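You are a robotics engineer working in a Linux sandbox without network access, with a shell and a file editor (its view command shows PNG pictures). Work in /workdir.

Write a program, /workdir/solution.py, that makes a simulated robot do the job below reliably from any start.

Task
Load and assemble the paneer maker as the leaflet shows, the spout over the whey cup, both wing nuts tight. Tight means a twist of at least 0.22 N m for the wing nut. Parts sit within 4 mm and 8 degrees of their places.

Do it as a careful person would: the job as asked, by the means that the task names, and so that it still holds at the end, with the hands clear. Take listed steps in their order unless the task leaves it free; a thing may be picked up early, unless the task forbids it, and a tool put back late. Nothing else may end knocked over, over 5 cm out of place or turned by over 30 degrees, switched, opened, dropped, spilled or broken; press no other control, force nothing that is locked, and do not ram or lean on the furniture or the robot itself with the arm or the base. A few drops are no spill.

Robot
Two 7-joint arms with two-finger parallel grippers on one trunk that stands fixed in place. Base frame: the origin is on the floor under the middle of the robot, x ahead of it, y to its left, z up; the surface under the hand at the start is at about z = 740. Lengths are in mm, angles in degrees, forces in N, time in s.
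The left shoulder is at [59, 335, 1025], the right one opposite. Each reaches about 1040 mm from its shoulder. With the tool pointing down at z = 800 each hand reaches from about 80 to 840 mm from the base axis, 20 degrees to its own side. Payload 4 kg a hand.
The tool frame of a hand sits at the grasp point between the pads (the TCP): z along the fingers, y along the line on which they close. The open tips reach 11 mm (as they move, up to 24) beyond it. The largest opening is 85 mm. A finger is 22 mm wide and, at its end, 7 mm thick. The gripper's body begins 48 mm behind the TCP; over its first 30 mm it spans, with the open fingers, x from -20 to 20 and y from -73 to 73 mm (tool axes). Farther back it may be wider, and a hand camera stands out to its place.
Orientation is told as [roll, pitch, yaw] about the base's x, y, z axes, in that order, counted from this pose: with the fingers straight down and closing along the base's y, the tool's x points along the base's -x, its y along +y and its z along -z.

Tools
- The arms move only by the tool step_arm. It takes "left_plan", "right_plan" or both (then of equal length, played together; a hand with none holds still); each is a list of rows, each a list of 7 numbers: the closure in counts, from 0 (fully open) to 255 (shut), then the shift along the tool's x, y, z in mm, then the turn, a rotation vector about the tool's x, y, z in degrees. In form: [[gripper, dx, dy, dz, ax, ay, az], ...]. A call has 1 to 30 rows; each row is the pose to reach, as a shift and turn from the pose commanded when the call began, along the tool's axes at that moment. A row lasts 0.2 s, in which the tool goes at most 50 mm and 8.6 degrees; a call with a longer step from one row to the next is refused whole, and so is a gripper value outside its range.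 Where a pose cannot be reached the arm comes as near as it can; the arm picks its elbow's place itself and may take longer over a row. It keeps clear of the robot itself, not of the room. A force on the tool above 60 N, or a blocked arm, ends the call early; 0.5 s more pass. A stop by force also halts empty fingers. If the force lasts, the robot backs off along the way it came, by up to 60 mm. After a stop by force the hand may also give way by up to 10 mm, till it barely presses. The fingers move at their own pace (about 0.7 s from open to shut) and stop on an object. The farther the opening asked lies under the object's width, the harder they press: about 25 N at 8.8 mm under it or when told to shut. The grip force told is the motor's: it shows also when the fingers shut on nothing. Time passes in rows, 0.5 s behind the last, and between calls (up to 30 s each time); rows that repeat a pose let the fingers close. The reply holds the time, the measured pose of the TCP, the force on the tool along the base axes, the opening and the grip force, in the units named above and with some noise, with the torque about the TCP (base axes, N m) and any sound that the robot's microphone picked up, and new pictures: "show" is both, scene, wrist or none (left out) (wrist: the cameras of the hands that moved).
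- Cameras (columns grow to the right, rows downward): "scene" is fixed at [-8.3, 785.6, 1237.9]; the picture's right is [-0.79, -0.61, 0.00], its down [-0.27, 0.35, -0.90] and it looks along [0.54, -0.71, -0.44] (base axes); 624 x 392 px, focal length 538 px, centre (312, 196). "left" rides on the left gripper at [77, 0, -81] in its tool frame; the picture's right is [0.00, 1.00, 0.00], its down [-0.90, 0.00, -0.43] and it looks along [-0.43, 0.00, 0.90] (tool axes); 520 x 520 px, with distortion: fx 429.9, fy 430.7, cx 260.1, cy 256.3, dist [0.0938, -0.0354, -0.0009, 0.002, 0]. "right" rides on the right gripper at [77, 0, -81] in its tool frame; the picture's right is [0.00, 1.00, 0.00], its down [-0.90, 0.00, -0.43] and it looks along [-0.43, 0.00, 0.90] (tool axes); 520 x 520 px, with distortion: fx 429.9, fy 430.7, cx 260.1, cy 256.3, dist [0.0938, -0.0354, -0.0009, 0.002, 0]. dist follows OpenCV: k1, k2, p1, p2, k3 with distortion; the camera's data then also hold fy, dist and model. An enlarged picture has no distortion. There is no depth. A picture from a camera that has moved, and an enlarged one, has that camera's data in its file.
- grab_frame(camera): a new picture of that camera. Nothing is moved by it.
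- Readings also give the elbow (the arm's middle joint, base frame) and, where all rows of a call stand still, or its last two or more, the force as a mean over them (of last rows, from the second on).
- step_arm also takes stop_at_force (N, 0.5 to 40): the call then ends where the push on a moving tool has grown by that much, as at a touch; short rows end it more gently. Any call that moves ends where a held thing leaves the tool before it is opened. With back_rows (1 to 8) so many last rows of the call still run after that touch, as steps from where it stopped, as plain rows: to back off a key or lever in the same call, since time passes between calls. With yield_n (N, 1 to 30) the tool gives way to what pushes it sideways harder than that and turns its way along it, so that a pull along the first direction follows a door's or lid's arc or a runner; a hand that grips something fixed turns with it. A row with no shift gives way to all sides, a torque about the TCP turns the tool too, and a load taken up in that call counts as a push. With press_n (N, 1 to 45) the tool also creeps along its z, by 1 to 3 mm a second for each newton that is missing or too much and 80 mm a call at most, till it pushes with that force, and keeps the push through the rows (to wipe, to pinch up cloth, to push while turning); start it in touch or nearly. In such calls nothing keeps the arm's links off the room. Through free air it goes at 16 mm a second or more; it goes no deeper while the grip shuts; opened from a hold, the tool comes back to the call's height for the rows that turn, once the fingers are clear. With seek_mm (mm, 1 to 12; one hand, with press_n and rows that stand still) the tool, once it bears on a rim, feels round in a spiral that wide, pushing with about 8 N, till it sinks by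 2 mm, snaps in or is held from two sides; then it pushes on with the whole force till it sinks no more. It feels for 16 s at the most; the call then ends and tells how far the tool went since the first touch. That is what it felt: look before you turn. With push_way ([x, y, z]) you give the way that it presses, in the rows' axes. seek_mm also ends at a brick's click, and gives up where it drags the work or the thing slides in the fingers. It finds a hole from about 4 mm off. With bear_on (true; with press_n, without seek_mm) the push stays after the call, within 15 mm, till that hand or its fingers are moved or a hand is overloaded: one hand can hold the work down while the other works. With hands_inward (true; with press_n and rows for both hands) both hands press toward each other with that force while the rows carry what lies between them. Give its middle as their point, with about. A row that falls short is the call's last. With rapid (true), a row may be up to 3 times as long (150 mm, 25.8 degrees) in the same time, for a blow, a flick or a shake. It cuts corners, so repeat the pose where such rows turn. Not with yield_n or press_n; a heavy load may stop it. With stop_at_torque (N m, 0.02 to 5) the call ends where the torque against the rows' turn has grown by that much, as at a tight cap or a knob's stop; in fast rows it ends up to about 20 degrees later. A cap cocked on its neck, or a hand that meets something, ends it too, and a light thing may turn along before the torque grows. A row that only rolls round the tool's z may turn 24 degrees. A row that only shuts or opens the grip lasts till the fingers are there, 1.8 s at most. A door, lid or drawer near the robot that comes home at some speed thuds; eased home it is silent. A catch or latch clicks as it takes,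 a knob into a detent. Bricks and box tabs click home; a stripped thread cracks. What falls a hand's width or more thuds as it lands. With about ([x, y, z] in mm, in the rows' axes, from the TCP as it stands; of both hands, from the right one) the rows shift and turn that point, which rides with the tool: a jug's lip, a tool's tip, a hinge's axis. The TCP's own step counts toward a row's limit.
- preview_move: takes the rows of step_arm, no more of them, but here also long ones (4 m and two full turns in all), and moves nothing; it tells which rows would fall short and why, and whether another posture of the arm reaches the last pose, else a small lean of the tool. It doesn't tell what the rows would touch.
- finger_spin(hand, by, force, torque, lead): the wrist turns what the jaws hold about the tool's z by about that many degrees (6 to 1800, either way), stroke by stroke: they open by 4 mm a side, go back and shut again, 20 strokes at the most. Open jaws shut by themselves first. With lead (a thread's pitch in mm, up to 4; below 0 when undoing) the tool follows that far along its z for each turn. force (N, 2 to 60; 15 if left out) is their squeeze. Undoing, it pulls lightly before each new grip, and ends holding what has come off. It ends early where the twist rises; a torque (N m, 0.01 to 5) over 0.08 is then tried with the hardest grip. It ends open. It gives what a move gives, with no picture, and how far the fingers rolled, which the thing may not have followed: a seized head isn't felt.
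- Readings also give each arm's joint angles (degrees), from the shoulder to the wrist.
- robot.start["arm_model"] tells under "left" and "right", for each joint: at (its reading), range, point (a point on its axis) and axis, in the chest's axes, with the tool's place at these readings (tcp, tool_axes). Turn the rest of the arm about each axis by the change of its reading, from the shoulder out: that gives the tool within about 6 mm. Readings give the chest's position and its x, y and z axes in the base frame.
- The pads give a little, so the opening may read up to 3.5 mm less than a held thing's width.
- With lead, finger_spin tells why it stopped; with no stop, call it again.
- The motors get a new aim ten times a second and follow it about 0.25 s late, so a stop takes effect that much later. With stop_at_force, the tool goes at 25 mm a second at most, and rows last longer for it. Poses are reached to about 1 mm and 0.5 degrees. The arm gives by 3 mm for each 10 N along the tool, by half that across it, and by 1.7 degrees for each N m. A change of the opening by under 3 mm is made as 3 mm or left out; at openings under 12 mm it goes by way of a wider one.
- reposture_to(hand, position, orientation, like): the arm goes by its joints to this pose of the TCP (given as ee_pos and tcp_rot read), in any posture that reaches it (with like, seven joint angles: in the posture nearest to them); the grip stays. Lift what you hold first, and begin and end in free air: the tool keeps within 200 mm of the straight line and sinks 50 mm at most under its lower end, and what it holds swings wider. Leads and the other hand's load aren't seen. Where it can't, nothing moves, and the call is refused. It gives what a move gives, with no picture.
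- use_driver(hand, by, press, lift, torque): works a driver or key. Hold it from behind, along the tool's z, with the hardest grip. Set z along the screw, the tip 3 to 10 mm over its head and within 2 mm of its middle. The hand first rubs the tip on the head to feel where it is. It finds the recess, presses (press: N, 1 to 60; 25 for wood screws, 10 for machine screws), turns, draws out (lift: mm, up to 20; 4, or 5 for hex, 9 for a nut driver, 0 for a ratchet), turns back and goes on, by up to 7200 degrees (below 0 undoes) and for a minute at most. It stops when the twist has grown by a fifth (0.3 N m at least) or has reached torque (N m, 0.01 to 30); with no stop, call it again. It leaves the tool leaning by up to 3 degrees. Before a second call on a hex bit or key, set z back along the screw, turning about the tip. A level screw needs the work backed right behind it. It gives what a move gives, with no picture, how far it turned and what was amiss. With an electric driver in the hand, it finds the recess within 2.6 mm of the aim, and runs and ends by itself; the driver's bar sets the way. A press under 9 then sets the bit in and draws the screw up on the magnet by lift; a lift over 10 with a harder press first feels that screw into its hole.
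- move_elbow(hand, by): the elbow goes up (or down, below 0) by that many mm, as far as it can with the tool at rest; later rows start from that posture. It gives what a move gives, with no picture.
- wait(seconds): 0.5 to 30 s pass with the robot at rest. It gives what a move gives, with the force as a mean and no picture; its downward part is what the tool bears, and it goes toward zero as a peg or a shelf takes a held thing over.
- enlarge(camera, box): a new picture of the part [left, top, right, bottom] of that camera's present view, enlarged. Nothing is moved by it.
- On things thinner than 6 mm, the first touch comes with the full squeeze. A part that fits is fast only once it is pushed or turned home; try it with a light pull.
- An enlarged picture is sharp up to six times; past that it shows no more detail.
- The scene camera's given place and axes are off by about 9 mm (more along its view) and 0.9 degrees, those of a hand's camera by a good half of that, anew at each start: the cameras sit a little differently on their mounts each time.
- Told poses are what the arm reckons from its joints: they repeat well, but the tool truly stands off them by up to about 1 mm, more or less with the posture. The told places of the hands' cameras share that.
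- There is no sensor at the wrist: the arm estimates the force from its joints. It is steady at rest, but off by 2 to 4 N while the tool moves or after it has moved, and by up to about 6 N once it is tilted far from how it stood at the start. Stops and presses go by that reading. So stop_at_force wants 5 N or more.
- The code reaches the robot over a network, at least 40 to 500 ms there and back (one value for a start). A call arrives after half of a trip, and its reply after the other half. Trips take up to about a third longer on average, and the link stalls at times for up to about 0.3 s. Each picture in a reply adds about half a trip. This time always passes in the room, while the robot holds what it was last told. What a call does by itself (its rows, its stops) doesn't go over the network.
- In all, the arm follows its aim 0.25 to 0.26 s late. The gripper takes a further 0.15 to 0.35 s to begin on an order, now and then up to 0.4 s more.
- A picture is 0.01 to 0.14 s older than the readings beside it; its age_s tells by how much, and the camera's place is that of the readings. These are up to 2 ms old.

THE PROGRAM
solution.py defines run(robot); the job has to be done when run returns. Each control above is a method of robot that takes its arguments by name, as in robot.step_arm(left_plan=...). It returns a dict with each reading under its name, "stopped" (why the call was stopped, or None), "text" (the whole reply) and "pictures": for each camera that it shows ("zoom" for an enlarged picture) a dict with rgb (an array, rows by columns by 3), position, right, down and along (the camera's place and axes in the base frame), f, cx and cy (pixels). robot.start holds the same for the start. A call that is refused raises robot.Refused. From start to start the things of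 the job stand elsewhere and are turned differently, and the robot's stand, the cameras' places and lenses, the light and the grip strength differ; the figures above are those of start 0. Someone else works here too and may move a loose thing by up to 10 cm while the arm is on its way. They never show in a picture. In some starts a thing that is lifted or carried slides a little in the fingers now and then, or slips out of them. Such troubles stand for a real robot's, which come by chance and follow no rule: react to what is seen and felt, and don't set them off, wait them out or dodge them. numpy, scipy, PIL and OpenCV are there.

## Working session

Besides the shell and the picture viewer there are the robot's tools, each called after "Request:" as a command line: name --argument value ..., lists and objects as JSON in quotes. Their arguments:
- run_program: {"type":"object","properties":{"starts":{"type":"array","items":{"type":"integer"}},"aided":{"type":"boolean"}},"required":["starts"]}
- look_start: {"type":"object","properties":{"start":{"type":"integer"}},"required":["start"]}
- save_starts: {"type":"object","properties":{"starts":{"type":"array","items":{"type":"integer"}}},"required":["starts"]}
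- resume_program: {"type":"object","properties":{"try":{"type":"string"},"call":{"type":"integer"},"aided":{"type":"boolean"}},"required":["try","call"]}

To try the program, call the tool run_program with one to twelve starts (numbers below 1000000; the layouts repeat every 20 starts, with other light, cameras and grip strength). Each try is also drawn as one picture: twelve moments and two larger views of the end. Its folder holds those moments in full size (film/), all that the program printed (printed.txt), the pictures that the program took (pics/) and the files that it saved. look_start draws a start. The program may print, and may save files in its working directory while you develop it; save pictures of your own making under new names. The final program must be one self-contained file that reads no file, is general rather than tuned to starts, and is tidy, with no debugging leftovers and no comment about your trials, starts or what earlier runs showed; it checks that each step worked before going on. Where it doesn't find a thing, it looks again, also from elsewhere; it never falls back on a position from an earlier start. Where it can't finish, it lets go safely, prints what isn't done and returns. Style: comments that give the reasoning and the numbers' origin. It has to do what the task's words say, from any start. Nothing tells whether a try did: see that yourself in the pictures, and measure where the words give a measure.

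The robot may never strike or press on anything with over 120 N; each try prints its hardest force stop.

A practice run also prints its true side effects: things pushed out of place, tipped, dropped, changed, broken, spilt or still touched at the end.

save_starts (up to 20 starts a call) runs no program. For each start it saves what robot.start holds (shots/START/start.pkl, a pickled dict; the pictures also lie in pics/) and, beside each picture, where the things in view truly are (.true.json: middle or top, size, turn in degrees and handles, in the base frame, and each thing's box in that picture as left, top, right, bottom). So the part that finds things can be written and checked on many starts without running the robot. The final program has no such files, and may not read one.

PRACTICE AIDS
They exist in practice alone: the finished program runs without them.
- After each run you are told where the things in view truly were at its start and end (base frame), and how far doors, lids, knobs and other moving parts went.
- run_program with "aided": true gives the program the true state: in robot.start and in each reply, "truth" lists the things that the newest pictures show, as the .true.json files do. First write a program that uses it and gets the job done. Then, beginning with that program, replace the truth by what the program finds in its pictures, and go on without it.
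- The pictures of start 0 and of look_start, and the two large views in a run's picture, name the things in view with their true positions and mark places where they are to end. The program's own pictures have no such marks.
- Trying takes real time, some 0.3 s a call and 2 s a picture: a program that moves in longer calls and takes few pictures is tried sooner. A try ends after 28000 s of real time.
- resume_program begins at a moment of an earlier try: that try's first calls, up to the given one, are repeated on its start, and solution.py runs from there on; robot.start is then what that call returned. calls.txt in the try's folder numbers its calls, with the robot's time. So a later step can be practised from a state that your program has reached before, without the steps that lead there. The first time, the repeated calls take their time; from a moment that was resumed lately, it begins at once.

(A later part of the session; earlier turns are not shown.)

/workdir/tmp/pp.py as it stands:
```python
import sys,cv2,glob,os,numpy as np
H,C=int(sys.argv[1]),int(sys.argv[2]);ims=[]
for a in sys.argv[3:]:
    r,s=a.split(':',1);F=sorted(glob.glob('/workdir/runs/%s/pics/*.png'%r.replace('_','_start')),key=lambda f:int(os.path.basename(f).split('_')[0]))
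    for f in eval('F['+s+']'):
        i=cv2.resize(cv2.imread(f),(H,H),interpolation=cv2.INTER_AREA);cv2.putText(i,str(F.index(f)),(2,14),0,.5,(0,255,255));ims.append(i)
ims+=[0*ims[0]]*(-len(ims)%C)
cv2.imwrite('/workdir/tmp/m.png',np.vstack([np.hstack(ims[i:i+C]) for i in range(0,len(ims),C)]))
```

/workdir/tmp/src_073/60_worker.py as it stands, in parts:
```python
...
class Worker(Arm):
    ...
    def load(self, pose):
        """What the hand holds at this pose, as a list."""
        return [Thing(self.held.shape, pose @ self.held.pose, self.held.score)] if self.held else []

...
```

```bash
cd /workdir && cat src/40_bench.py
```

```text
# ---------------------------------------------------------------- what goes where

class Place:
    """Where something is to sit: its pose on the base, or on the table if it is only put aside.
    entry: how far above that pose it comes free. guides: the places of the things that it is centred on.
    spins: the turns about z that do not matter."""

    def __init__(self, kind, at, height, entry=0, guides=(), spins=ALL_ROUND, frame=None):
        self.kind, self.pose, self.entry = kind, shift(*at, height), entry
        self.guides, self.spins, self.on_base = guides, spins, frame is None
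        if not self.on_base:
            self.pose = frame @ self.pose

    @property
    def on_post(self):
        return any(guide.kind is POST_TIP for guide in self.guides)


# Features of the base that are sharper to see than its rounded wood.
AT_RING = Place(RING, RING_AT, SLAB_TOP)
AT_PINS = Place(PINS, PEDESTAL_AT, PEDESTAL_TOP)
AT_TIPS = [Place(POST_TIP, at, POST_TOP) for at in POSTS_AT]


def leaflet_steps():
    """The places in the leaflet's order. The heights add up from the parts' thicknesses."""
    def on_posts(kind, height):
        return [Place(kind, at, height, POST_TOP - height, [tip]) for at, tip in zip(POSTS_AT, AT_TIPS)]

    cup = Place(CUP, RING_AT, SLAB_TOP + 2.5, 4, [AT_RING])
    dish = Place(DISH, PEDESTAL_AT, PEDESTAL_TOP, 8.5, [AT_PINS], ONE_WAY)      # unturned, the spout is over the cup
    first = Place(DISC, PEDESTAL_AT, 53.5, 12, [dish, AT_PINS])
    second = Place(DISC, PEDESTAL_AT, 77.5, 2, [first])
    hoop = Place(HOOP, PEDESTAL_AT, 53.5, 48, [first, second])      # it clears the discs by just 0.9 mm
    return [cup, dish, first, Place(CAKE, PEDESTAL_AT, 61.5, 4, [first]),
            second, Place(CAKE, PEDESTAL_AT, 85.5, 2, [first, second]),
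            hoop, Place(FOLLOWER, PEDESTAL_AT, 101.5, 14, [hoop]),
            Place(BAR, PEDESTAL_AT, SHOULDER_TOP, POST_TOP - SHOULDER_TOP, AT_TIPS, EITHER_WAY),
            *on_posts(SEAT, 152), *on_posts(SPRING, 160), *on_posts(WASHER, 190),
            *on_posts(NUT, POST_TOP - 9)]      # a nut slides 9 mm onto its post before the thread begins


PLACES = leaflet_steps()


class Bench:
    """What stands on the table, as last seen."""

    def __init__(self):
        self.leaflet = self.base = None
        self.boards = []
        # A wall stands at the table's right end. Till its place is known, the arm keeps near its shoulder's line.
        self.wall = Thing(WALL, shift(0, -SHOULDER[1] - 180, 0))
        self.marks = {}       # the base's features, by their places
        self.fitted = {}      # the part at each place that is done
        self.loose = []       # the other parts
        self.lost = []        # parts that have gone missing, each where it was last
        self.doubts = []      # sightings that a close look did not bear out
        self.searched = []    # spots that have been searched since a hand last went for a part

    @property
    def firm(self):
        return [thing for thing in (TABLE_TOP, *self.boards, self.leaflet, self.base, *self.fitted.values()) if thing]

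    def things(self, but=None):
        return [thing for thing in (*self.firm, *self.loose) if thing is not but]

    def blockers(self, but=None):
        """The things that can hide others."""
        return [thing for thing in self.things(but) if thing not in (TABLE_TOP, *self.boards)]

    def place_wall(self):
        """The table ends 205 mm beyond the spring board; 20 mm of that are kept as a margin."""
        self.wall.pose = self.boards[1].pose @ shift(0, -SPRING_BOARD.half_size[1] - 185, -TABLE)

    def from_edge(self, points):
        """How far points are from the table's front edge, with which the spring board lies square."""
        return carry(inverse(self.boards[1].pose), points)[..., 0] + SPRING_BOARD.half_size[0] + BOARD_FROM_EDGE

    def on_table(self, points):
        return self.from_edge(points) > 0

    def floors(self):
        """The heights at which a part can lie, each with a test for points 8 mm over it: the table with its
        boards, the base's slab and pedestal, and the top of what is stacked there."""
        def on_base(points):
            return np.min([thing.distance(points) for thing in (self.base, *stack)], 0) < 14

        stack = [part for place, part in self.fitted.items() if length(place.pose[:2, 3] - PEDESTAL_AT) < 1]
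        heights = [TABLE + SLAB_TOP, TABLE + PEDESTAL_TOP + 2] + [part.skin[:, 2].max() for part in stack[-1:]]
        return [(TABLE + 6, self.on_table)] + [(height, on_base) for height in heights]

    def at(self, place):
        """The feature or part at a place: as measured, or else where it should be."""
        return (self.marks | self.fitted).get(place) or Thing(place.kind, self.goal(place))

    def guides(self, place):
        return [self.at(guide) for guide in place.guides]

    def goal(self, place):
        if not place.on_base:
            return place.pose
        goal = self.base.pose @ place.pose
        # Errors would add up along the stack, so the pins have a say for each of its layers.
        guides = self.guides(place) + ([self.at(AT_PINS)] if place.kind in (DISC, CAKE) else [])
        if guides:
            goal[:2, 3] = np.mean([guide.pose[:2, 3] for guide in guides], 0)
        return goal

    def move_base(self, base):
        for thing in (*self.marks.values(), *self.fitted.values()):
            thing.pose = base.pose @ inverse(self.base.pose) @ thing.pose
        self.base = base

    def sits(self, place, part):
        """The task allows 4 mm and 8 degrees. Some of that is left for the error of measuring, and more
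        for what the hoop has to go over, and for the dish, whose spout moves by 1.2 mm for each degree."""
        off = inverse(self.goal(place)) @ part.pose
        turned = tilt_of(off) if place.spins is ALL_ROUND else np.linalg.norm(turn_vector(off @ place.spins), axis=1).min()
        turned *= 1.5 if part.shape is DISH else 1
        aside = length(off[:2, 3]) * (1.5 if part.shape in (DISC, CAKE) else 1)
        return part.score > SEEN and max(aside, length(off[:3, 3])) < 3.2 and turned < 6.5

    def count_as_fitted(self, place, part):
        """A fitted part lies flat on what is under it, so only its place in plan view is taken from pictures."""
        pose = shift(*part.pose[:2, 3], self.goal(place)[2, 3]) @ turn(heading(part.pose[:, 0]) * EZ)
        pose = shift((part.middle - carry(pose, part.shape.middle)) * [1, 1, 0]) @ pose
        self.fitted[place] = Thing(part.shape, pose, part.score)

    def already_fitted(self, seen):
        return any(part.shape is seen.shape and length(part.middle - seen.middle) < 6 for part in self.fitted.values())

    def open_stack(self):
        """The places of the discs and cakes that are stacked, as long as no hoop holds them together."""
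        return [place for place in self.fitted if place.kind in (DISC, CAKE) and self.wanted(HOOP)]

    def top_of_heap(self, part):
        """The topmost loose part that lies on this one, or else the part itself."""
        for other in self.loose:
            off = other.middle - part.middle
            if off[2] > 6 and length(off[:2]) < part.shape.half_size[:2].min():
                return self.top_of_heap(other)
        return part

    def wanted(self, kind):
        """How many parts of a kind are not yet fitted."""
        return kind.count - sum(part.shape is kind for part in self.fitted.values())

    def take_stock(self, found):
        """Keep the likeliest of the known and the newly found loose parts, one to a spot."""
        def girth(part):
            return part.shape.half_size[:2].min()

        def same_spot(one, other):
            if BAR in (one.shape, other.shape) or other in self.fitted.values():
                return one.gap([other]) < -3 or one.shape is other.shape and length(one.middle - other.middle) < 6
            return length((one.middle - other.middle)[:2]) < 0.7 * (girth(one) + girth(other))

        for part in found:
            part.score *= 0.6 ** sum(doubt.shape is part.shape and same_spot(doubt, part) for doubt in self.doubts)
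        candidates, self.loose = sorted(found + self.loose, key=lambda part: -part.score), []
        for part in candidates:
            if (part.score > GLIMPSED and sum(other.shape is part.shape for other in self.loose) < self.wanted(part.shape)
                    and not any(same_spot(part, other) for other in (*self.loose, *self.fitted.values()))
                    and abs(part.gap(self.firm)) < 9):      # it has to lie on something
                self.loose.append(part)

    def roomy_first(self, part, poses, spins, near):
        """Places at those poses that leave room round a part: the roomy ones first, and of those the nearest,
        unless a part could easily fall off the table there."""
        spots = [Place(part.shape, (0, 0), 0, 2, spins=spins, frame=pose) for pose in poses]
        room = {spot: Thing(part.shape, spot.pose).gap(self.blockers(part)) for spot in spots}
        return sorted((spot for spot in spots if room[spot] > 8),
                      key=lambda spot: (length(spot.pose[:3, 3] - near) + 300 * ramp(room[spot], FAR, 8)
                                        + 150 * ramp(self.from_edge(spot.pose[:3, 3]), 190, 60)))

    def free_spots(self, part, near, lying=None):
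        """Places on the boards for a part: upright, or else lying at a given pose over the board, with its spins."""
        kind = part.shape
        x, y = CURD_BOARD.half_size[:2] - 5 - (kind.half_size[1::-1] if kind is BAR else kind.radius)
        rest, spins = lying or (turn(90 * EZ), kind.twins if kind is BAR else ALL_ROUND)
        poses = [board.pose @ shift(*at, BOARD_THICKNESS) @ rest
                 for board in self.boards for at in itertools.product(spaced(-x, x, 30), spaced(-y, y, 30))]
        return self.roomy_first(part, poses, spins, near)

    def edge_spots(self, nut, near):
        """Places where a lying nut has a wing's end out over a board's edge. With the hub 14 mm from the edge,
        it rolls by 22 degrees till that wing rests on it."""
        x, y = CURD_BOARD.half_size[:2]
        poses = [board.pose @ turn(side * EZ) @ shift(along, edge - 14, BOARD_THICKNESS + HUB_RADIUS)
                 @ turn(68 * EX) @ end @ turn(90 * EY) @ shift(-NUT.middle)
                 for board in self.boards for side, edge in ((0, y), (90, x), (180, y), (270, x))
                 for along in range(-90, 91, 45) for end in EITHER_WAY]
        return self.roomy_first(nut, poses, EITHER_WAY, near)
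```

```bash
cd /workdir && sed -n 60,230p runs/073_start453/calls.txt | awk '{printf "%s | ", $0} NR%6==0{print ""}'; ls runs/073_start453/pics | head -150 | tr '\n' ' '
```

```text
60 189.9 s enlarge | 61 192.6 s step_arm | 62 192.9 s enlarge | 63 201.9 s step_arm | 64 204.8 s step_arm | 65 205.1 s enlarge | 
66 205.5 s enlarge | 67 206.0 s enlarge | 68 206.4 s enlarge | 69 206.9 s enlarge | 70 209.4 s step_arm | 71 209.7 s enlarge | 
72 210.2 s enlarge | 73 210.6 s enlarge | 74 211.1 s enlarge | 75 211.5 s enlarge | 76 232.0 s step_arm | 77 232.3 s enlarge | 
78 235.5 s step_arm | 79 235.8 s enlarge | 80 239.8 s step_arm | 81 240.1 s enlarge | 82 243.0 s step_arm | 83 243.3 s enlarge | 
84 246.2 s step_arm | 85 248.2 s step_arm | 86 248.5 s enlarge | 87 252.5 s step_arm | 88 253.9 s step_arm | 89 255.9 s step_arm | 
90 260.9 s step_arm | 91 261.2 s enlarge | 92 263.0 s step_arm | 93 265.2 s step_arm | 94 266.6 s step_arm | 95 268.4 s step_arm | 
96 270.0 s step_arm | 97 271.6 s step_arm | 98 271.9 s enlarge | 99 272.3 s enlarge | 100 275.3 s step_arm | 101 275.6 s enlarge | 
102 276.0 s enlarge | 103 281.0 s step_arm | 104 284.9 s step_arm | 105 285.1 s enlarge | 106 288.1 s step_arm | 107 288.4 s enlarge | 
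108 292.3 s step_arm | 109 292.6 s enlarge | 110 295.8 s step_arm | 111 296.1 s enlarge | 112 301.4 s step_arm | 113 304.8 s step_arm | 
114 305.1 s enlarge | 115 309.1 s step_arm | 116 310.7 s step_arm | 117 312.6 s step_arm | 118 318.2 s step_arm | 119 323.4 s step_arm | 
120 323.8 s enlarge | 121 325.9 s step_arm | 122 328.5 s step_arm | 123 329.9 s step_arm | 124 331.9 s step_arm | 125 333.5 s step_arm | 
126 335.4 s step_arm | 127 335.7 s enlarge | 128 336.2 s enlarge | 129 340.2 s step_arm | 130 340.5 s enlarge | 131 341.0 s enlarge | 
132 348.6 s step_arm | 133 348.9 s enlarge | 134 352.6 s step_arm | 135 352.9 s enlarge | 136 360.9 s step_arm | 137 366.4 s step_arm | 
138 369.4 s step_arm | 139 369.7 s enlarge | 140 373.5 s step_arm | 141 375.1 s step_arm | 142 377.0 s step_arm | 143 380.2 s step_arm | 
144 385.9 s step_arm | 145 389.8 s step_arm | 146 390.1 s enlarge | 147 395.9 s step_arm | 148 397.3 s step_arm | 149 397.6 s enlarge | 
150 403.8 s step_arm | 151 406.9 s step_arm | 152 407.1 s enlarge | 153 408.9 s step_arm | 154 410.9 s step_arm | 155 413.1 s step_arm | 
156 415.5 s step_arm | 157 417.9 s step_arm | 158 420.0 s step_arm | 159 422.5 s step_arm | 160 424.9 s step_arm | 161 427.2 s step_arm | 
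162 429.6 s step_arm | 163 432.0 s step_arm | 164 434.3 s step_arm | 165 435.7 s step_arm | 166 439.8 s step_arm | 167 440.1 s enlarge | 
168 443.9 s step_arm | 169 444.2 s enlarge | 170 449.9 s step_arm | 171 450.2 s enlarge | 172 452.0 s step_arm | 173 454.1 s step_arm | 
174 456.5 s step_arm | 175 459.0 s step_arm | 176 461.4 s step_arm | 177 463.7 s step_arm | 178 466.1 s step_arm | 179 468.3 s step_arm | 
180 470.7 s step_arm | 181 473.0 s step_arm | 182 475.5 s step_arm | 183 477.6 s step_arm | 184 479.0 s step_arm | 185 483.2 s step_arm | 
186 483.4 s enlarge | 187 487.2 s step_arm | 188 487.5 s enlarge | 189 493.0 s step_arm | 190 493.3 s enlarge | 191 495.2 s step_arm | 
192 497.2 s step_arm | 193 499.5 s step_arm | 194 501.9 s step_arm | 195 504.3 s step_arm | 196 506.7 s step_arm | 197 508.9 s step_arm | 
198 511.3 s step_arm | 199 513.8 s step_arm | 200 516.2 s step_arm | 201 518.4 s step_arm | 202 520.6 s step_arm | 203 522.2 s step_arm | 
204 526.3 s step_arm | 205 526.6 s enlarge | 206 530.4 s step_arm | 207 530.7 s enlarge | 208 536.8 s step_arm | 209 538.2 s step_arm | 
210 538.5 s enlarge | 211 540.3 s step_arm | 212 542.3 s step_arm | 213 544.0 s step_arm | 214 545.8 s step_arm | 215 547.3 s step_arm | 
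216 548.7 s step_arm | 217 549.0 s enlarge | 218 552.1 s step_arm | 219 552.4 s enlarge | 220 555.6 s step_arm | 221 558.3 s step_arm | 
222 558.6 s enlarge | 223 562.4 s step_arm | 224 563.9 s step_arm | 225 565.9 s step_arm | 226 571.6 s step_arm | 227 573.4 s step_arm | 
228 573.7 s enlarge | 229 575.4 s step_arm | 230 578.4 s step_arm | 000_left.json 000_left.png 000_right.json 000_right.png 000_scene.json 000_scene.png 009_zoom.json 009_zoom.png 011_zoom.json 011_zoom.png 014_zoom.json 014_zoom.png 017_zoom.json 017_zoom.png 019_zoom.json 019_zoom.png 022_zoom.json 022_zoom.png 024_zoom.json 024_zoom.png 027_zoom.json 027_zoom.png 030_zoom.json 030_zoom.png 032_zoom.json 032_zoom.png 035_zoom.json 035_zoom.png 037_zoom.json 037_zoom.png 040_zoom.json 040_zoom.png 044_zoom.json 044_zoom.png 046_zoom.json 046_zoom.png 049_zoom.json 049_zoom.png 051_zoom.json 051_zoom.png 054_zoom.json 054_zoom.png 056_zoom.json 056_zoom.png 059_zoom.json 059_zoom.png 061_zoom.json 061_zoom.png 064_zoom.json 064_zoom.png 066_zoom.json 066_zoom.png 068_zoom.json 068_zoom.png 071_zoom.json 071_zoom.png 073_zoom.json 073_zoom.png 077_zoom.json 077_zoom.png 079_zoom.json 079_zoom.png 083_zoom.json 083_zoom.png 084_zoom.json 084_zoom.png 085_zoom.json 085_zoom.png 086_zoom.json 086_zoom.png 087_zoom.json 087_zoom.png 089_zoom.json 089_zoom.png 090_zoom.json 090_zoom.png 091_zoom.json 091_zoom.png 092_zoom.json 092_zoom.png 093_zoom.json 093_zoom.png 096_zoom.json 096_zoom.png 098_zoom.json 098_zoom.png 100_zoom.json 100_zoom.png 102_zoom.json 102_zoom.png 106_zoom.json 106_zoom.png 112_zoom.json 112_zoom.png 119_zoom.json 119_zoom.png 120_zoom.json 120_zoom.png 123_zoom.json 123_zoom.png 124_zoom.json 124_zoom.png 127_zoom.json 127_zoom.png 129_zoom.json 129_zoom.png 132_zoom.json 132_zoom.png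 134_zoom.json 134_zoom.png 137_zoom.json 137_zoom.png 144_zoom.json 144_zoom.png 152_zoom.json 152_zoom.png 153_zoom.json 153_zoom.png 155_zoom.json 155_zoom.png 156_zoom.json 156_zoom.png 159_zoom.json 159_zoom.png 161_zoom.json 161_zoom.png 166_zoom.json 166_zoom.png 174_zoom.json 174_zoom.png 177_zoom.json 177_zoom.png 180_zoom.json 180_zoom.png 197_zoom.json 197_zoom.png 199_zoom.json 199_zoom.png 201_zoom.json 201_zoom.png 217_zoom.json 217_zoom.png 220_zoom.json 220_zoom.png 222_zoom.json 222_zoom.png 238_zoom.json 238_zoom.png 240_zoom.json 240_zoom.png 
```

```bash
cd /workdir && cat src/20_arm.py; cat dev/tr.py | head -80; cat dev/rec.py | head -60; cat build.sh final.sh
```

```text
# ---------------------------------------------------------------- the arms

UPPER_ARM, FOREARM, WRIST_TO_TCP = 420.8, 314.3, 309.5    # from the told arm model
SHOULDER = np.array([60.0, 330.0, 1025.0])                # the left one
JOINT_AXES = np.array([-EZ, EY, EZ, EY, EZ, EY, EZ])
LINKS = [shift(0, 0, link) for link in (0, 0, UPPER_ARM, 0, FOREARM, 0, 0)]
FOREARM_SHAPE = Shape(Tube(46, -FOREARM, 0))
ELBOW_GIRTH = 75.0                                        # how far its housing stands out
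# Balls round the wrist, the camera and the palm: their middles in the tool frame, and their radii.
BULGES, GIRTHS = np.array([(0, 0, -WRIST_TO_TCP, 1), (45, 0, -125, 1), (0, 0, -73, 1)]), np.array([55, 78, 80])
# Joint ranges to plan in: inside the told ones, off the stretched elbow and wrist, and off the trunk.
JOINT_LOW = np.array([-150, -60, -90, 16, -125, 14, -160])
JOINT_HIGH = np.array([62, 110, 90, 140, 125, 110, 160])
FULL_OPENING = 85.2


def between(start, end, step, step_angle=7.5, extra_roll=0.0):
    """Poses on the straight way; the tool's z swings the short way while it rolls evenly."""
    lean = swing(start[:3, 2], end[:3, 2])
    rest = inverse(turn(lean) @ start) @ end
    roll = heading(rest[:2, 0]) + extra_roll
    way = end[:3, 3] - start[:3, 3]
    count = int(np.ceil(max(length(way) / step, np.hypot(length(lean), roll) / step_angle, 1)))
    poses = []
    for part in np.arange(1, count + 1) / count:
        pose = turn(lean * part) @ start @ turn(roll * part * EZ)
        pose[:3, 3] = start[:3, 3] + way * part
        poses.append(pose)
    return poses


def joint_frames(joints):
    """The left arm's frames from shoulder to wrist, and its joints' axes."""
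    frames = np.array(list(itertools.accumulate((turn(angle * axis) @ link for angle, axis, link
                                                 in zip(joints, JOINT_AXES, LINKS)), np.matmul, initial=shift(SHOULDER))))
    return frames, np.einsum("nij,nj->ni", frames[:-1, :3, :3], JOINT_AXES)


class Arm:
    """One arm with its gripper and camera."""

    def __init__(self, robot, side, wall):
        self.robot, self.side, self.wall = robot, side, wall
        self.sign = 1 if side == "left" else -1
        self.mirror = np.diag([1.0, self.sign, 1.0, 1.0])      # the right arm is the left one's mirror image
        self.shoulder = SHOULDER * [1, self.sign, 1]
        self.camera = Camera()
        self.zero_errors = np.zeros(7)      # of the joints' readings
        self.correction = np.eye(4)         # what these make of a told pose in the present posture
        self.closure, self.aim = 0.0, np.eye(4)
        self.read(robot.start)
        self.aim = self.pose

    def read(self, reply):
        self.stopped = reply.get("stopped")
        self.joints = np.array(reply[self.side + "_joint angles"], float)
        before, self.correction = self.correction, shift_and_turn(self.zero_errors @ self.joint_motions())
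        self.aim = self.correction @ inverse(before) @ self.aim
        pose = shift(reply[self.side + "_ee_pos"])
        pose[:3, :3] = Rotation.from_euler("xyz", reply[self.side + "_tcp_rot"], degrees=True).as_matrix()
        self.pose = self.correction @ pose @ FINGERS_DOWN
        self.opening = reply[self.side + "_gripper_width"]
        self.squeeze = reply[self.side + "_gripper_force"]
        self.force = np.array(reply[self.side + "_wrist_force"], float)
        self.torque = np.array(reply[self.side + "_ft_torque"], float)
        return reply

    def joint_motions(self):
        """How a degree of each joint moves the hand, as a shift and a turn about the base's origin."""
        frames, axes = joint_frames(self.joints)
        points, axes = carry(self.mirror, frames[:-1, :3, 3]), self.sign * carry(self.mirror, axes)
        return np.hstack([np.radians(np.cross(points, axes)), axes])

    def trim_aim(self):
        """Rows count from the commanded pose, which is not told. The tool comes to rest some 0.3 mm off it,
        anew each time, so the aim is reckoned along and only drawn gently toward the readings."""
        rest = inverse(self.aim) @ self.pose
        self.aim = self.aim @ shift(0.2 * rest[:3, 3]) @ turn(0.4 * turn_vector(rest))

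    def posture(self, poses):
        """Joint angles for these tool poses with the elbow straight up (third joint at zero)."""
        poses = self.mirror @ np.reshape(poses, (-1, 4, 4)) @ self.mirror
        wrist = poses[:, :3, 3] - WRIST_TO_TCP * poses[:, :3, 2] - SHOULDER
        around = np.arctan2(wrist[:, 1], wrist[:, 0])
        bend = ((wrist ** 2).sum(1) - UPPER_ARM ** 2 - FOREARM ** 2) / (2 * UPPER_ARM * FOREARM)
        elbow = np.arccos(np.clip(bend, -1, 1))
        lift = (np.arctan2(np.hypot(wrist[:, 0], wrist[:, 1]), wrist[:, 2])
                - np.arctan2(FOREARM * np.sin(elbow), UPPER_ARM + FOREARM * np.cos(elbow)))
        forearm = Rotation.from_euler("ZY", np.column_stack([around, lift + elbow])).as_matrix()
        hand = forearm.transpose(0, 2, 1) @ poses[:, :3, :3] * [-1, -1, 1]
        return np.degrees(np.column_stack([
            -around, lift, np.zeros(len(poses)), elbow, np.arctan2(hand[:, 1, 2], hand[:, 0, 2]),
            np.arccos(np.clip(hand[:, 2, 2], -1, 1)), np.arctan2(hand[:, 2, 1], -hand[:, 2, 0])]))

    def leeway(self, poses):
        """How many degrees the joints stay inside their ranges at these poses; 2 mm from the wall count as one."""
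        joints = self.posture(poses)
        bulges = (np.reshape(poses, (-1, 4, 4))[:, :3] @ BULGES.T).transpose(0, 2, 1)
        return np.minimum(np.minimum(joints - JOINT_LOW, JOINT_HIGH - joints).min(1),
                          (self.wall.distance(bulges) - GIRTHS).min(1) / 2)

    def elbows(self, poses):
        """Where the elbow will be at each pose. The robot gets there by the least change of its joints,
        which swings the elbow far aside when the hand rolls."""
        joints, places = self.joints.copy(), []
        for wanted in self.mirror @ np.array(poses) @ self.mirror @ shift(0, 0, -WRIST_TO_TCP) @ turn(180 * EZ):
            for _ in range(2):
                frames, axes = joint_frames(joints)
                rates = np.hstack([np.radians(np.cross(axes, (frames[-1] - frames[:-1])[:, :3, 3])), axes])
                miss = np.r_[(wanted - frames[-1])[:3, 3], turn_vector(wanted @ inverse(frames[-1]))]
                joints += rates @ np.linalg.solve(rates.T @ rates + 0.01 * np.eye(6), miss)
            places.append(frames[3, :3, 3])
        return carry(self.mirror, places)

    def free_rows(self, poses):
        """How many of the poses leave the elbow clear of the wall. If none does, the elbow is raised first."""
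        for _ in range(4):
            now, *gaps = self.wall.distance(self.elbows([self.aim, *poses]))
            count = np.argmin([gap > min(ELBOW_GIRTH, now - 1) for gap in gaps] + [False])
            if count:
                return count
            trace("elbow", dict(note=(now, self.joints)))
            with contextlib.suppress(self.robot.Refused):
                self.read(self.robot.move_elbow(hand=self.side, by=100))
        raise Setback("the elbow would touch the wall")

    def strain(self, poses):
        """A cost for each pose: an upright hand and joints far from their ends are best."""
        leeway = self.leeway(poses)
        tilt = np.degrees(np.arccos(np.clip(-poses[..., 2, 2], -1, 1)))
        cost = 2.5 * ramp(leeway, 20, 0) + (tilt / 40) ** 2 + (self.posture(poses)[:, 6] / 300) ** 2
        return np.where(leeway > 0, cost, np.inf)

    def forearm(self, pose):
        around, lift, _, elbow = self.posture(pose)[0, :4]
        return Thing(FOREARM_SHAPE, shift(carry(pose, -WRIST_TO_TCP * EZ))
                     @ turn(-self.sign * around * EZ) @ turn((lift + elbow) * EY))

    def way(self, start, end, step):
        """The straight way, rolling round the side that the last joint allows; None if there is none."""
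        for extra_roll in (0, -360, 360):
            poses = between(start, end, step, extra_roll=extra_roll)
            if self.leeway(poses).min() > -4 and np.abs(np.diff(self.posture([start] + poses), axis=0)).max() < 60:
                return poses
        return None

    def send(self, rows, **options):
        """One call of step_arm, with rows of shift and turn."""
        plan = np.column_stack([np.full(len(rows), self.closure), rows]).round(3).tolist()
        try:
            reply = self.read(self.robot.step_arm(**{self.side + "_plan": plan}, **options))
        except self.robot.Refused as why:
            raise Setback(f"the robot refused a move: {why}") from None
        self.aim = self.aim @ shift_and_turn(rows[-1])
        if not self.stopped and ("out of reach" in reply["text"] or length((self.aim - self.pose)[:3, 3]) > 5):
            self.stopped = "it fell short"
        if self.stopped:
            self.aim = self.pose
        self.trim_aim()

    def play(self, poses, **options):
        """Go through the poses. Returns False if the robot stopped on the way."""
        while poses:
            count = self.free_rows(poses[:23])     # 23 rows stay under a half turn
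            steps, poses = inverse(self.aim) @ np.array(poses[:count]), poses[count:]
            self.send(np.hstack([steps[:, :3, 3], turn_vector(steps)]), **options)
            if self.stopped:
                return False
        return True

    def move(self, pose, step, **options):
        return self.play(between(self.aim, pose, step), **options)

    def roll(self, angle, step, **options):
        """Turn about the tool's z alone. Returns the torque that is then felt against a clockwise turn."""
        angles = spaced(0, angle or 1e-3, step)[1:]
        while len(angles):
            count = self.free_rows([self.aim @ turn(angle * EZ) for angle in angles])
            self.send(np.outer(angles[:count], [0, 0, 0, 0, 0, 1]), **options)
            angles = [] if self.stopped else angles[count:] - angles[count - 1]
        return -self.torque @ self.pose[:3, 2]

    def set_opening(self, width):
        closure = float(np.clip(round(255 * (1 - width / FULL_OPENING)), 0, 255))
        if closure != self.closure:
            self.closure = closure
            self.send(np.zeros((1, 6)))

    def reposture(self, pose):
        """Go by the joints to the elbow-up posture at this pose. Returns False if the robot finds no way."""
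        angles = Rotation.from_matrix((pose @ FINGERS_DOWN)[:3, :3]).as_euler("xyz", degrees=True)
        try:
            self.read(self.robot.reposture_to(hand=self.side, position=pose[:3, 3].tolist(),
                                              orientation=angles.tolist(), like=self.posture(pose)[0].tolist()))
        except self.robot.Refused:
            return False
        self.aim = self.pose if self.stopped else self.correction @ pose
        return not self.stopped

    def picture(self, middle, half):
        """A square cut of the camera's view. Always an enlarged picture, as these have no distortion."""
        middle = np.clip(middle, half, FRAME - half)
        box = [int(round(v)) for v in (*(middle - half), *(middle + half))]
        picture = self.robot.enlarge(camera=self.side, box=box)["pictures"]["zoom"]
        view = View(picture, self.camera, self.opening, self.correction)
        self.pose = view.tool      # newer than the last move's reading
        self.trim_aim()
        return view

    def look(self, things=(), margin=0.0):
        """A picture of the whole view, or of some things with a margin (mm) round them."""
        if not things:
            return self.picture(np.zeros(2), FRAME // 2)
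        camera = self.pose @ self.camera.mount @ self.camera.error
        local = carry(inverse(camera), np.vstack([thing.skin for thing in things]))
        scale = FOCAL / np.maximum(local[:, 2:], 1.0)
        low, high = (FRAME / 2 + end(scale * (local[:, :2] + out), 0) for end, out in ((np.min, -margin), (np.max, margin)))
        return self.picture(np.round((low + high) / 2),
                            int(np.clip(max(high - low) / 2, FRAME / 12, FRAME / 2)))      # sharp up to six times

    def look_in_quarters(self):
        """The whole view as four overlapping pictures, for things of a fingernail's size."""
        return [self.picture(np.array(corner), int(0.29 * FRAME)) for corner in itertools.product((0, FRAME), repeat=2)]

# ======== DEV trace
import sys,traceback,os
_R=[None];_n=[0]
def _draw(v,things,text=''):
    im=np.ascontiguousarray(v.rgb[:,:,::-1])
    for t in things:
        P,_=t.shape.edges(carry(inverse(t.pose),v.eye));P=carry(t.pose,P)
        for u in v.project(P):
            if (abs(u)<3000).all(): cv2.circle(im,tuple((u*16).astype(int)),18,(255,0,255),-1,cv2.LINE_AA,4)
    cv2.putText(im,text,(3,20),0,.7,(0,255,255),2);return im
def _save(name,views,things,text=''):
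    cv2.imwrite('d%04d_%s.jpg'%(_R[0].n,name),np.hstack([_draw(v,things,'%d %s %s'%(_R[0].n,name,text)) for v in views]),[1,85])
def _t(t): return '%s s=%.2f %s tilt %.0f'%(getattr(t.shape,'name','tip'),t.score,t.middle.round(1),tilt_of(t.pose))
def _state(j):
    b=j.bench;f=lambda t:(getattr(t.shape,'name','leaflet'),t.pose.tolist(),t.score)
    return dict(cal=[(w.camera.offset.tolist(),np.r_[w.camera.error[:3,3],turn_vector(w.camera.error)].tolist(),w.closure,(inverse(MOUNT)@w.camera.mount)[:3,3].tolist(),w.camera.cast[:2].tolist(),w.zero_errors.tolist()) for w in j.workers],worker=j.workers.index(j.worker),leaflet=f(b.leaflet),base=f(b.base),boards=[f(t) for t in b.boards],loose=[f(t) for t in b.loose],fitted={PLACES.index(p):f(t) for p,t in b.fitted.items()})
def _cam(c): return Camera(c[0],(c[3] if isinstance(c[3],list) else (0,0,c[3])) if len(c)>3 else (0,0,0),np.array(c[1]),c[4] if len(c)>3 else (0,0))
def _restore(j,s):
    K={k.name:k for k in PARTS+[BASE,CURD_BOARD,SPRING_BOARD]};K['leaflet']=LEAFLET
    g=lambda x:Thing(K[x[0]],np.array(x[1]),x[2]);b=j.bench
    for w,c in zip(j.workers,s['cal']): w.camera,w.closure=_cam(c),c[2];w.zero_errors=np.array(c[5] if len(c)>5 else [0.]*7);w.read(w.robot.start)
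    j.worker=j.workers[s['worker']];b.leaflet=g(s['leaflet']);b.base=g(s['base']);b.boards=[g(x) for x in s['boards']];b.loose=[g(x) for x in s['loose']];b.fitted={PLACES[int(i)]:g(x) for i,x in s['fitted'].items()}
    b.place_wall()
    b.marks={p:Thing(p.kind,b.goal(p)) for p in(AT_RING,AT_PINS)}
def trace(what,v):
    R=_R[0]
    if R is None: return
    s=v.get('self');P=lambda *a:print('[%d t%.0f c%.0f]'%(R.n,R.t,time.process_time()),what,*a)
    if what=='fixture': P(*[_t(t) for t in v['found'][:2]])
    elif what=='survey':
        P(v['middle'].round());[print('    ',_t(t),'gap %.1f'%t.gap(s.bench.firm)) for t in s.bench.loose if t.shape in v['kinds']];_save('survey',v['views'],s.bench.loose+s.bench.boards)
    elif what=='examine': t=v['seen'];P(_t(t),'moved',t.middle-v['part'].middle,'gap %.1f'%t.gap(s.bench.firm));_save(what,v['views'],[t],'%.2f'%t.score)
    elif what=='base':
        t=v['seen'];d=inverse(s.bench.base.pose)@t.pose;P(s.worker.side,'s=%.2f'%t.score,t.pose[:3,3],'moved',d[:3,3],'%.2f'%heading(d[:,0]))
        if v['views']:_save(what,v['views'],[t],'%.2f'%t.score)
    elif what=='plan' and not v['plan'].grip: p=v['plan'];P(p.worker.side,'cost %.1f'%p.cost,'DRAG',(p.release-p.grasp)[:3,3],'tilt %.0f'%(180-tilt_of(p.grasp)))
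    elif what=='plan':
        p=v['plan'];P(p.worker.side,'cost %.1f'%p.cost,'ANYHOW' if not p.place else 'direct' if p.place.on_base else 'ASIDE','side%d'%p.grip.ask*(p.grip not in GRIPS.values()),'H',inverse(p.style)[:3,3],'lean %.0f'%(180-tilt_of(p.style)),'tilts %.0f %.0f'%(180-tilt_of(p.grasp),180-tilt_of(p.release)),'sweep',p.sweep)
    elif what=='pregrasp': t=v['seen'];P('s=%.2f'%t.score,t.middle-v['part'].middle,'q',s.joints.round());_save(what,[v['view']],[t],'%.2f'%t.score)
    elif what=='grip': P('left %.1f'%v['left'],'w',s.opening,'g',s.squeeze,'miss',(s.pose-v['grasp'])[:3,3],'F',s.force)
    elif what=='hold':
        t=v['seen'];T=v['view'].tool;a,b=v['squashed'],inverse(T)@t.pose
        P(t.shape.name,'s=%.2f'%t.score,'d',carry(b,t.shape.middle)-carry(a,t.shape.middle),'r',turn_vector(b@inverse(a)));_save(what,[v['view']],[t],'%.2f'%t.score)
    elif what=='goal':
        t=v['seen'];P('s=',*['%.2f'%x.score for x in t],'d(tool)',turn((heading(s.worker.pose[:,1])+90)*EZ)[:3,:3].T@v['moved'],'q',s.worker.joints.round());_save(what,v['views'],t+s.worker.load(s.worker.pose))
    elif what=='mark': P('s=%.2f'%v['seen'].score,'moved',v['seen'].middle-v['mark'].middle,'at',(inverse(s.bench.base.pose)@v['seen'].pose)[:3,3])
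    elif what=='lower': P(v['nudge'],'left %.1f'%v['left'],'of',v['entry'],'miss',(s.pose-v['release'])[:3,3],'F',s.force,(s.stopped or '')[:18])
    elif what=='inspect': t=v['seen'];P(t.shape.name,'s=%.2f'%t.score,'off',(inverse(s.bench.goal(v['place']))@t.pose)[:3,3],'tilt %.1f'%tilt_of(t.pose));_save(what,v['close'],[t],'%.2f'%t.score)
    elif what=='stack': P(*['%.2f %s'%(b.score,(b.middle-a.middle).round(1)) for a,b in zip(v['layers'],v['seen'])]);_save(what,v['close'],v['seen'])
    elif what=='nut': t=v['nut'];P('s=%.2f'%t.score,t.pose[:3,3]-TABLE*EZ,'h %.0f'%heading(t.pose[:,0]),v['worker'].joints[[2,6]]);_save(what,[v['view']],[t])
    elif what=='step':
        i=PLACES.index(v['place']) if v['place'] else len(PLACES);P('=====',i,v['place'] and v['place'].kind.name)
        open('states.txt','a').write(repr((i,R.n,_state(s)))+'\n')
    else: P(v.get('note'))
    if what=='pic': _save(v['name'],v['views'],v['things'])
_run=run
def _wrap(f):
    def g(robot):
        out=sys.stdout;sys.stdout=open('out.txt','w',buffering=1);_R[0]=Rec(robot)
        try: f(_R[0])
        except Exception: traceback.print_exc(file=sys.stdout)
        sys.stdout=out;L=open('out.txt').read().strip().split('\n');print(sum('Trying again' in l for l in L),'retries;',L[-1][:150])
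    return g
run=_wrap(_run)

# ======== DEV ONLY
import pickle,time
class Rec:
    """wraps the robot: logs calls, keeps truth"""
    def __init__(s,robot,quiet=False):
        s._r=robot;s.start=robot.start;s.Refused=robot.Refused;s.truth=robot.start.get('truth');s.n=0;s.f=open('calls_full.txt','w');s.pics=[];s.w={k:robot.start.get(k+'_gripper_width',85) for k in('left','right')};s.tag='';s.t=0
    def __getattr__(s,name):
        fn=getattr(s._r,name)
        def call(**kw):
            s.n+=1
            brief={k:(v if not k.endswith('_plan') else (len(v),v[-1])) for k,v in kw.items()}
            try: r=fn(**kw)
            except s.Refused as e:
                print(s.n,'REFUSED',name,brief,e);print('##',s.n,name,brief,'REFUSED',e,file=s.f,flush=True);raise
            if r.get('truth'): s.truth=r['truth']
            s.t=r.get('t',s.t)
            for k in s.w: s.w[k]=r.get(k+'_gripper_width',s.w[k])
            side='left' if 'left' in str(kw.get('hand',''))+str(kw.get('camera',''))+' '.join(kw) else 'right'
            other='right' if side=='left' else 'left'
            print('##',s.n,name,brief,'=>',' | '.join(l.replace(side+'_','') for l in r['text'].split('\n') if not l.startswith((other,'chest',side+'_elbow',side+' joints allow'))),file=s.f,flush=True)
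            for c,P in (r.get('pictures') or {}).items():
                d={k:v for k,v in P.items() if k!='rgb'}
                with open('views.pkl','ab') as f: pickle.dump(dict(n=s.n,cam=kw.get('camera',c),zoom=c=='zoom',w=s.w.get(kw.get('camera',c),85),tag=s.tag,truth=r.get('truth'),pic={k:v for k,v in d.items() if k!='jpg'}),f)
            return r
        return call
    def things(s,name): return [t for t in s.truth if t['name']==name]
np.set_printoptions(suppress=True,precision=2,linewidth=170)
#!/bin/bash
# build.sh [dev files...]
cd /workdir; cat src/*.py "$@" > solution.py; python3 -m py_compile solution.py
#!/bin/bash
cd /workdir; python3 - <<'PY'
import glob,re
s=''.join(open(f).read() for f in sorted(glob.glob('src/*.py')))
s=s.replace('def trace(what, values):\n    pass\n\n\n','')
s=re.sub(r'^ *trace\(.*\)\n','',s,flags=re.M)
s=re.sub(r'\n+(# -{60})',r'\n\n\n\1',s)
assert 'trace' not in s
open('solution.py','w').write(s.rstrip()+'\n')
PY
python3 -m py_compile solution.py; wc solution.py; awk 'length>125' solution.py | wc -l
```

```bash
cd /workdir && python tmp/pp.py 260 6 073_453:66:90 && python - <<'E'
import glob,os,json
F=sorted(glob.glob('runs/073_start453/pics/*.png'),key=lambda f:int(os.path.basename(f).split('_')[0]))
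for i in range(66,90):
    j=json.load(open(F[i][:-3]+'json'));print(i,os.path.basename(F[i]),[round(x) for x in j['position']],[round(x,2) for x in j['along']])
E
```

```text
66 180_zoom.png [400, -242, 894] [0.28, -0.04, -0.96]
67 197_zoom.png [438, -28, 1127] [0.35, 0.0, -0.94]
68 199_zoom.png [644, -28, 1128] [-0.34, -0.0, -0.94]
69 201_zoom.png [400, -242, 893] [0.28, -0.04, -0.96]
70 217_zoom.png [440, -30, 1128] [0.34, 0.01, -0.94]
71 220_zoom.png [644, -29, 1129] [-0.34, 0.0, -0.94]
72 222_zoom.png [406, -242, 898] [0.23, -0.06, -0.97]
73 238_zoom.png [439, -30, 1128] [0.34, 0.01, -0.94]
74 240_zoom.png [644, -29, 1128] [-0.34, -0.0, -0.94]
75 244_zoom.png [520, 396, 901] [0.29, -0.17, -0.94]
76 251_zoom.png [501, 406, 980] [0.24, -0.24, -0.94]
77 253_zoom.png [624, 467, 949] [-0.29, -0.51, -0.81]
78 256_zoom.png [636, 352, 894] [-0.44, -0.01, -0.9]
79 263_zoom.png [594, -7, 930] [-0.43, -0.07, -0.9]
80 270_zoom.png [599, -22, 1013] [-0.35, 0.01, -0.94]
81 271_zoom.png [599, -22, 1013] [-0.35, 0.01, -0.94]
82 274_zoom.png [463, -76, 1013] [0.24, 0.24, -0.94]
83 275_zoom.png [463, -76, 1013] [0.24, 0.24, -0.94]
84 278_zoom.png [501, 109, 973] [0.24, 0.24, -0.94]
85 280_zoom.png [636, 164, 973] [-0.34, 0.0, -0.94]
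86 283_zoom.png [630, 141, 898] [-0.41, 0.13, -0.9]
87 289_zoom.png [583, -1, 932] [-0.42, -0.12, -0.9]
88 297_zoom.png [598, -21, 1025] [-0.35, 0.01, -0.94]
89 298_zoom.png [598, -21, 1025] [-0.35, 0.0, -0.94]
```

View /workdir/tmp/m.png

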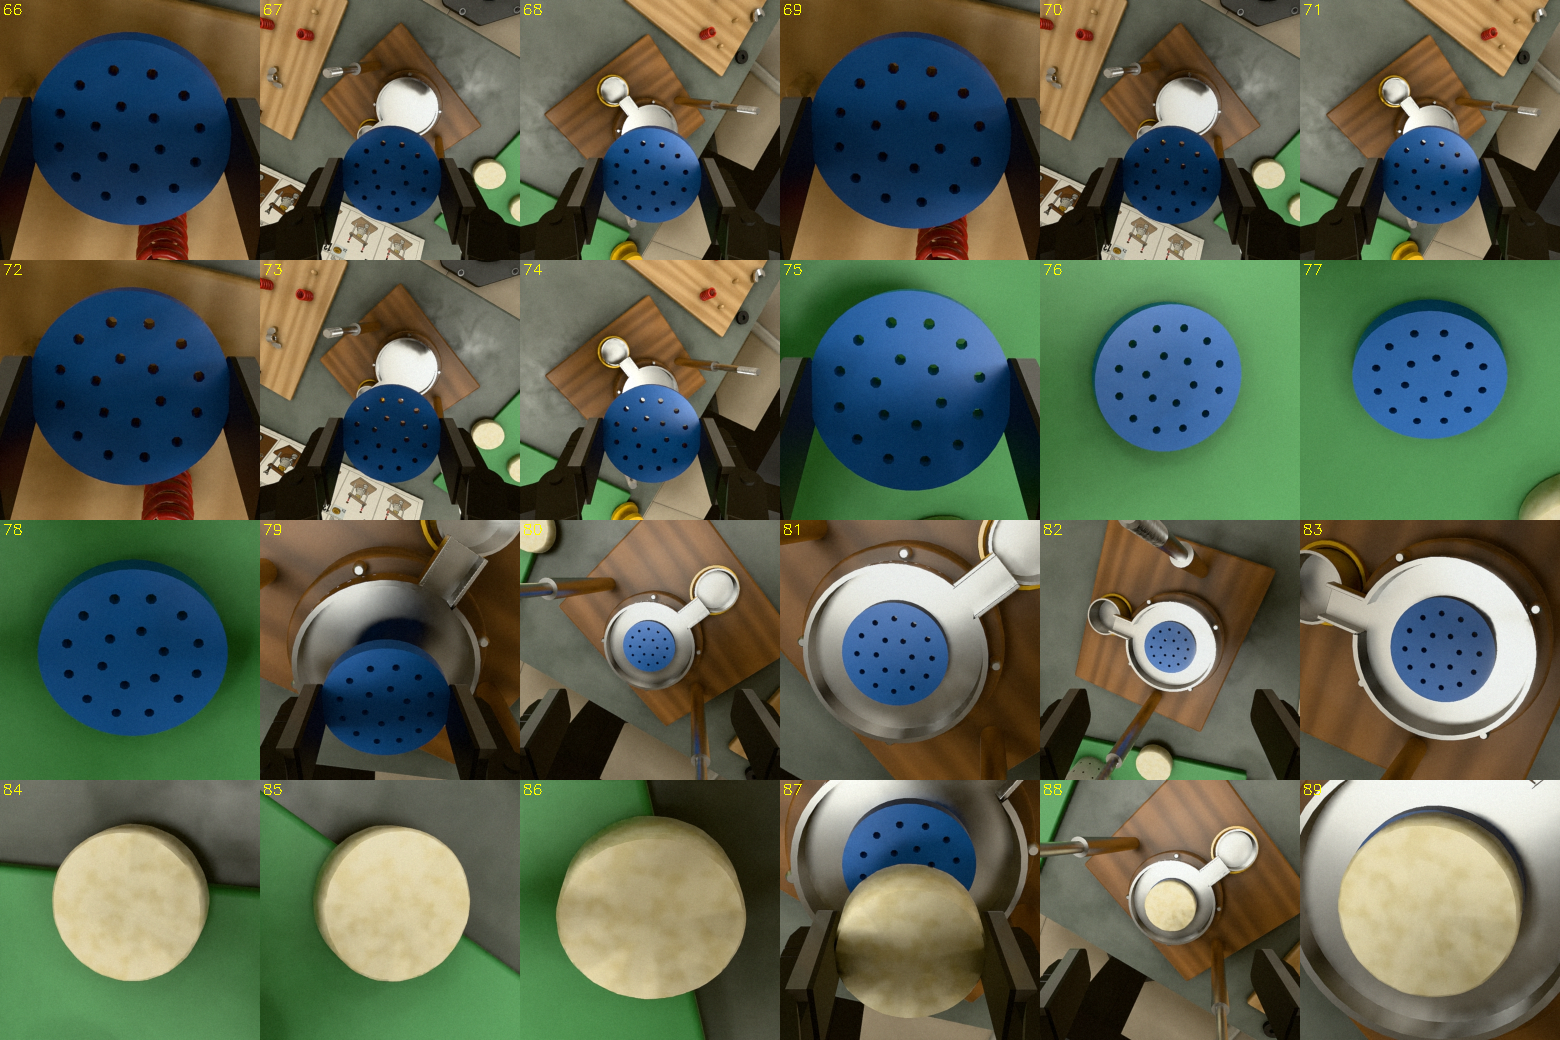

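```bash
cd /workdir && python tmp/pp.py 260 6 073_453:50:68 && python - <<'E'
import glob,os,json
F=sorted(glob.glob('runs/073_start453/pics/*.png'),key=lambda f:int(os.path.basename(f).split('_')[0]))
for i in range(50,68):
    j=json.load(open(F[i][:-3]+'json'));print(i,os.path.basename(F[i]),[round(x) for x in j['position']],[round(x,2) for x in j['along']])
E
```

```text
50 124_zoom.png [595, 85, 960] [0.0, -0.59, -0.81]
51 127_zoom.png [644, -29, 1127] [-0.35, 0.0, -0.94]
52 129_zoom.png [541, 148, 1089] [0.0, -0.59, -0.81]
53 132_zoom.png [667, 485, 943] [-0.29, -0.51, -0.81]
54 134_zoom.png [734, 368, 943] [-0.59, -0.0, -0.81]
55 137_zoom.png [628, 460, 903] [0.12, -0.41, -0.9]
56 144_zoom.png [463, -75, 931] [0.25, 0.35, -0.9]
57 152_zoom.png [473, -80, 1015] [0.25, 0.24, -0.94]
58 153_zoom.png [473, -80, 1015] [0.25, 0.24, -0.94]
59 155_zoom.png [664, -23, 984] [-0.59, -0.0, -0.81]
60 156_zoom.png [664, -23, 984] [-0.59, -0.0, -0.81]
61 159_zoom.png [509, 292, 968] [-0.34, 0.01, -0.94]
62 161_zoom.png [375, 236, 969] [0.25, 0.24, -0.94]
63 166_zoom.png [374, 347, 893] [0.32, -0.3, -0.9]
64 174_zoom.png [542, -74, 943] [-0.11, 0.25, -0.96]
65 177_zoom.png [462, 218, 890] [0.09, 0.27, -0.96]
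66 180_zoom.png [400, -242, 894] [0.28, -0.04, -0.96]
67 197_zoom.png [438, -28, 1127] [0.35, 0.0, -0.94]
```

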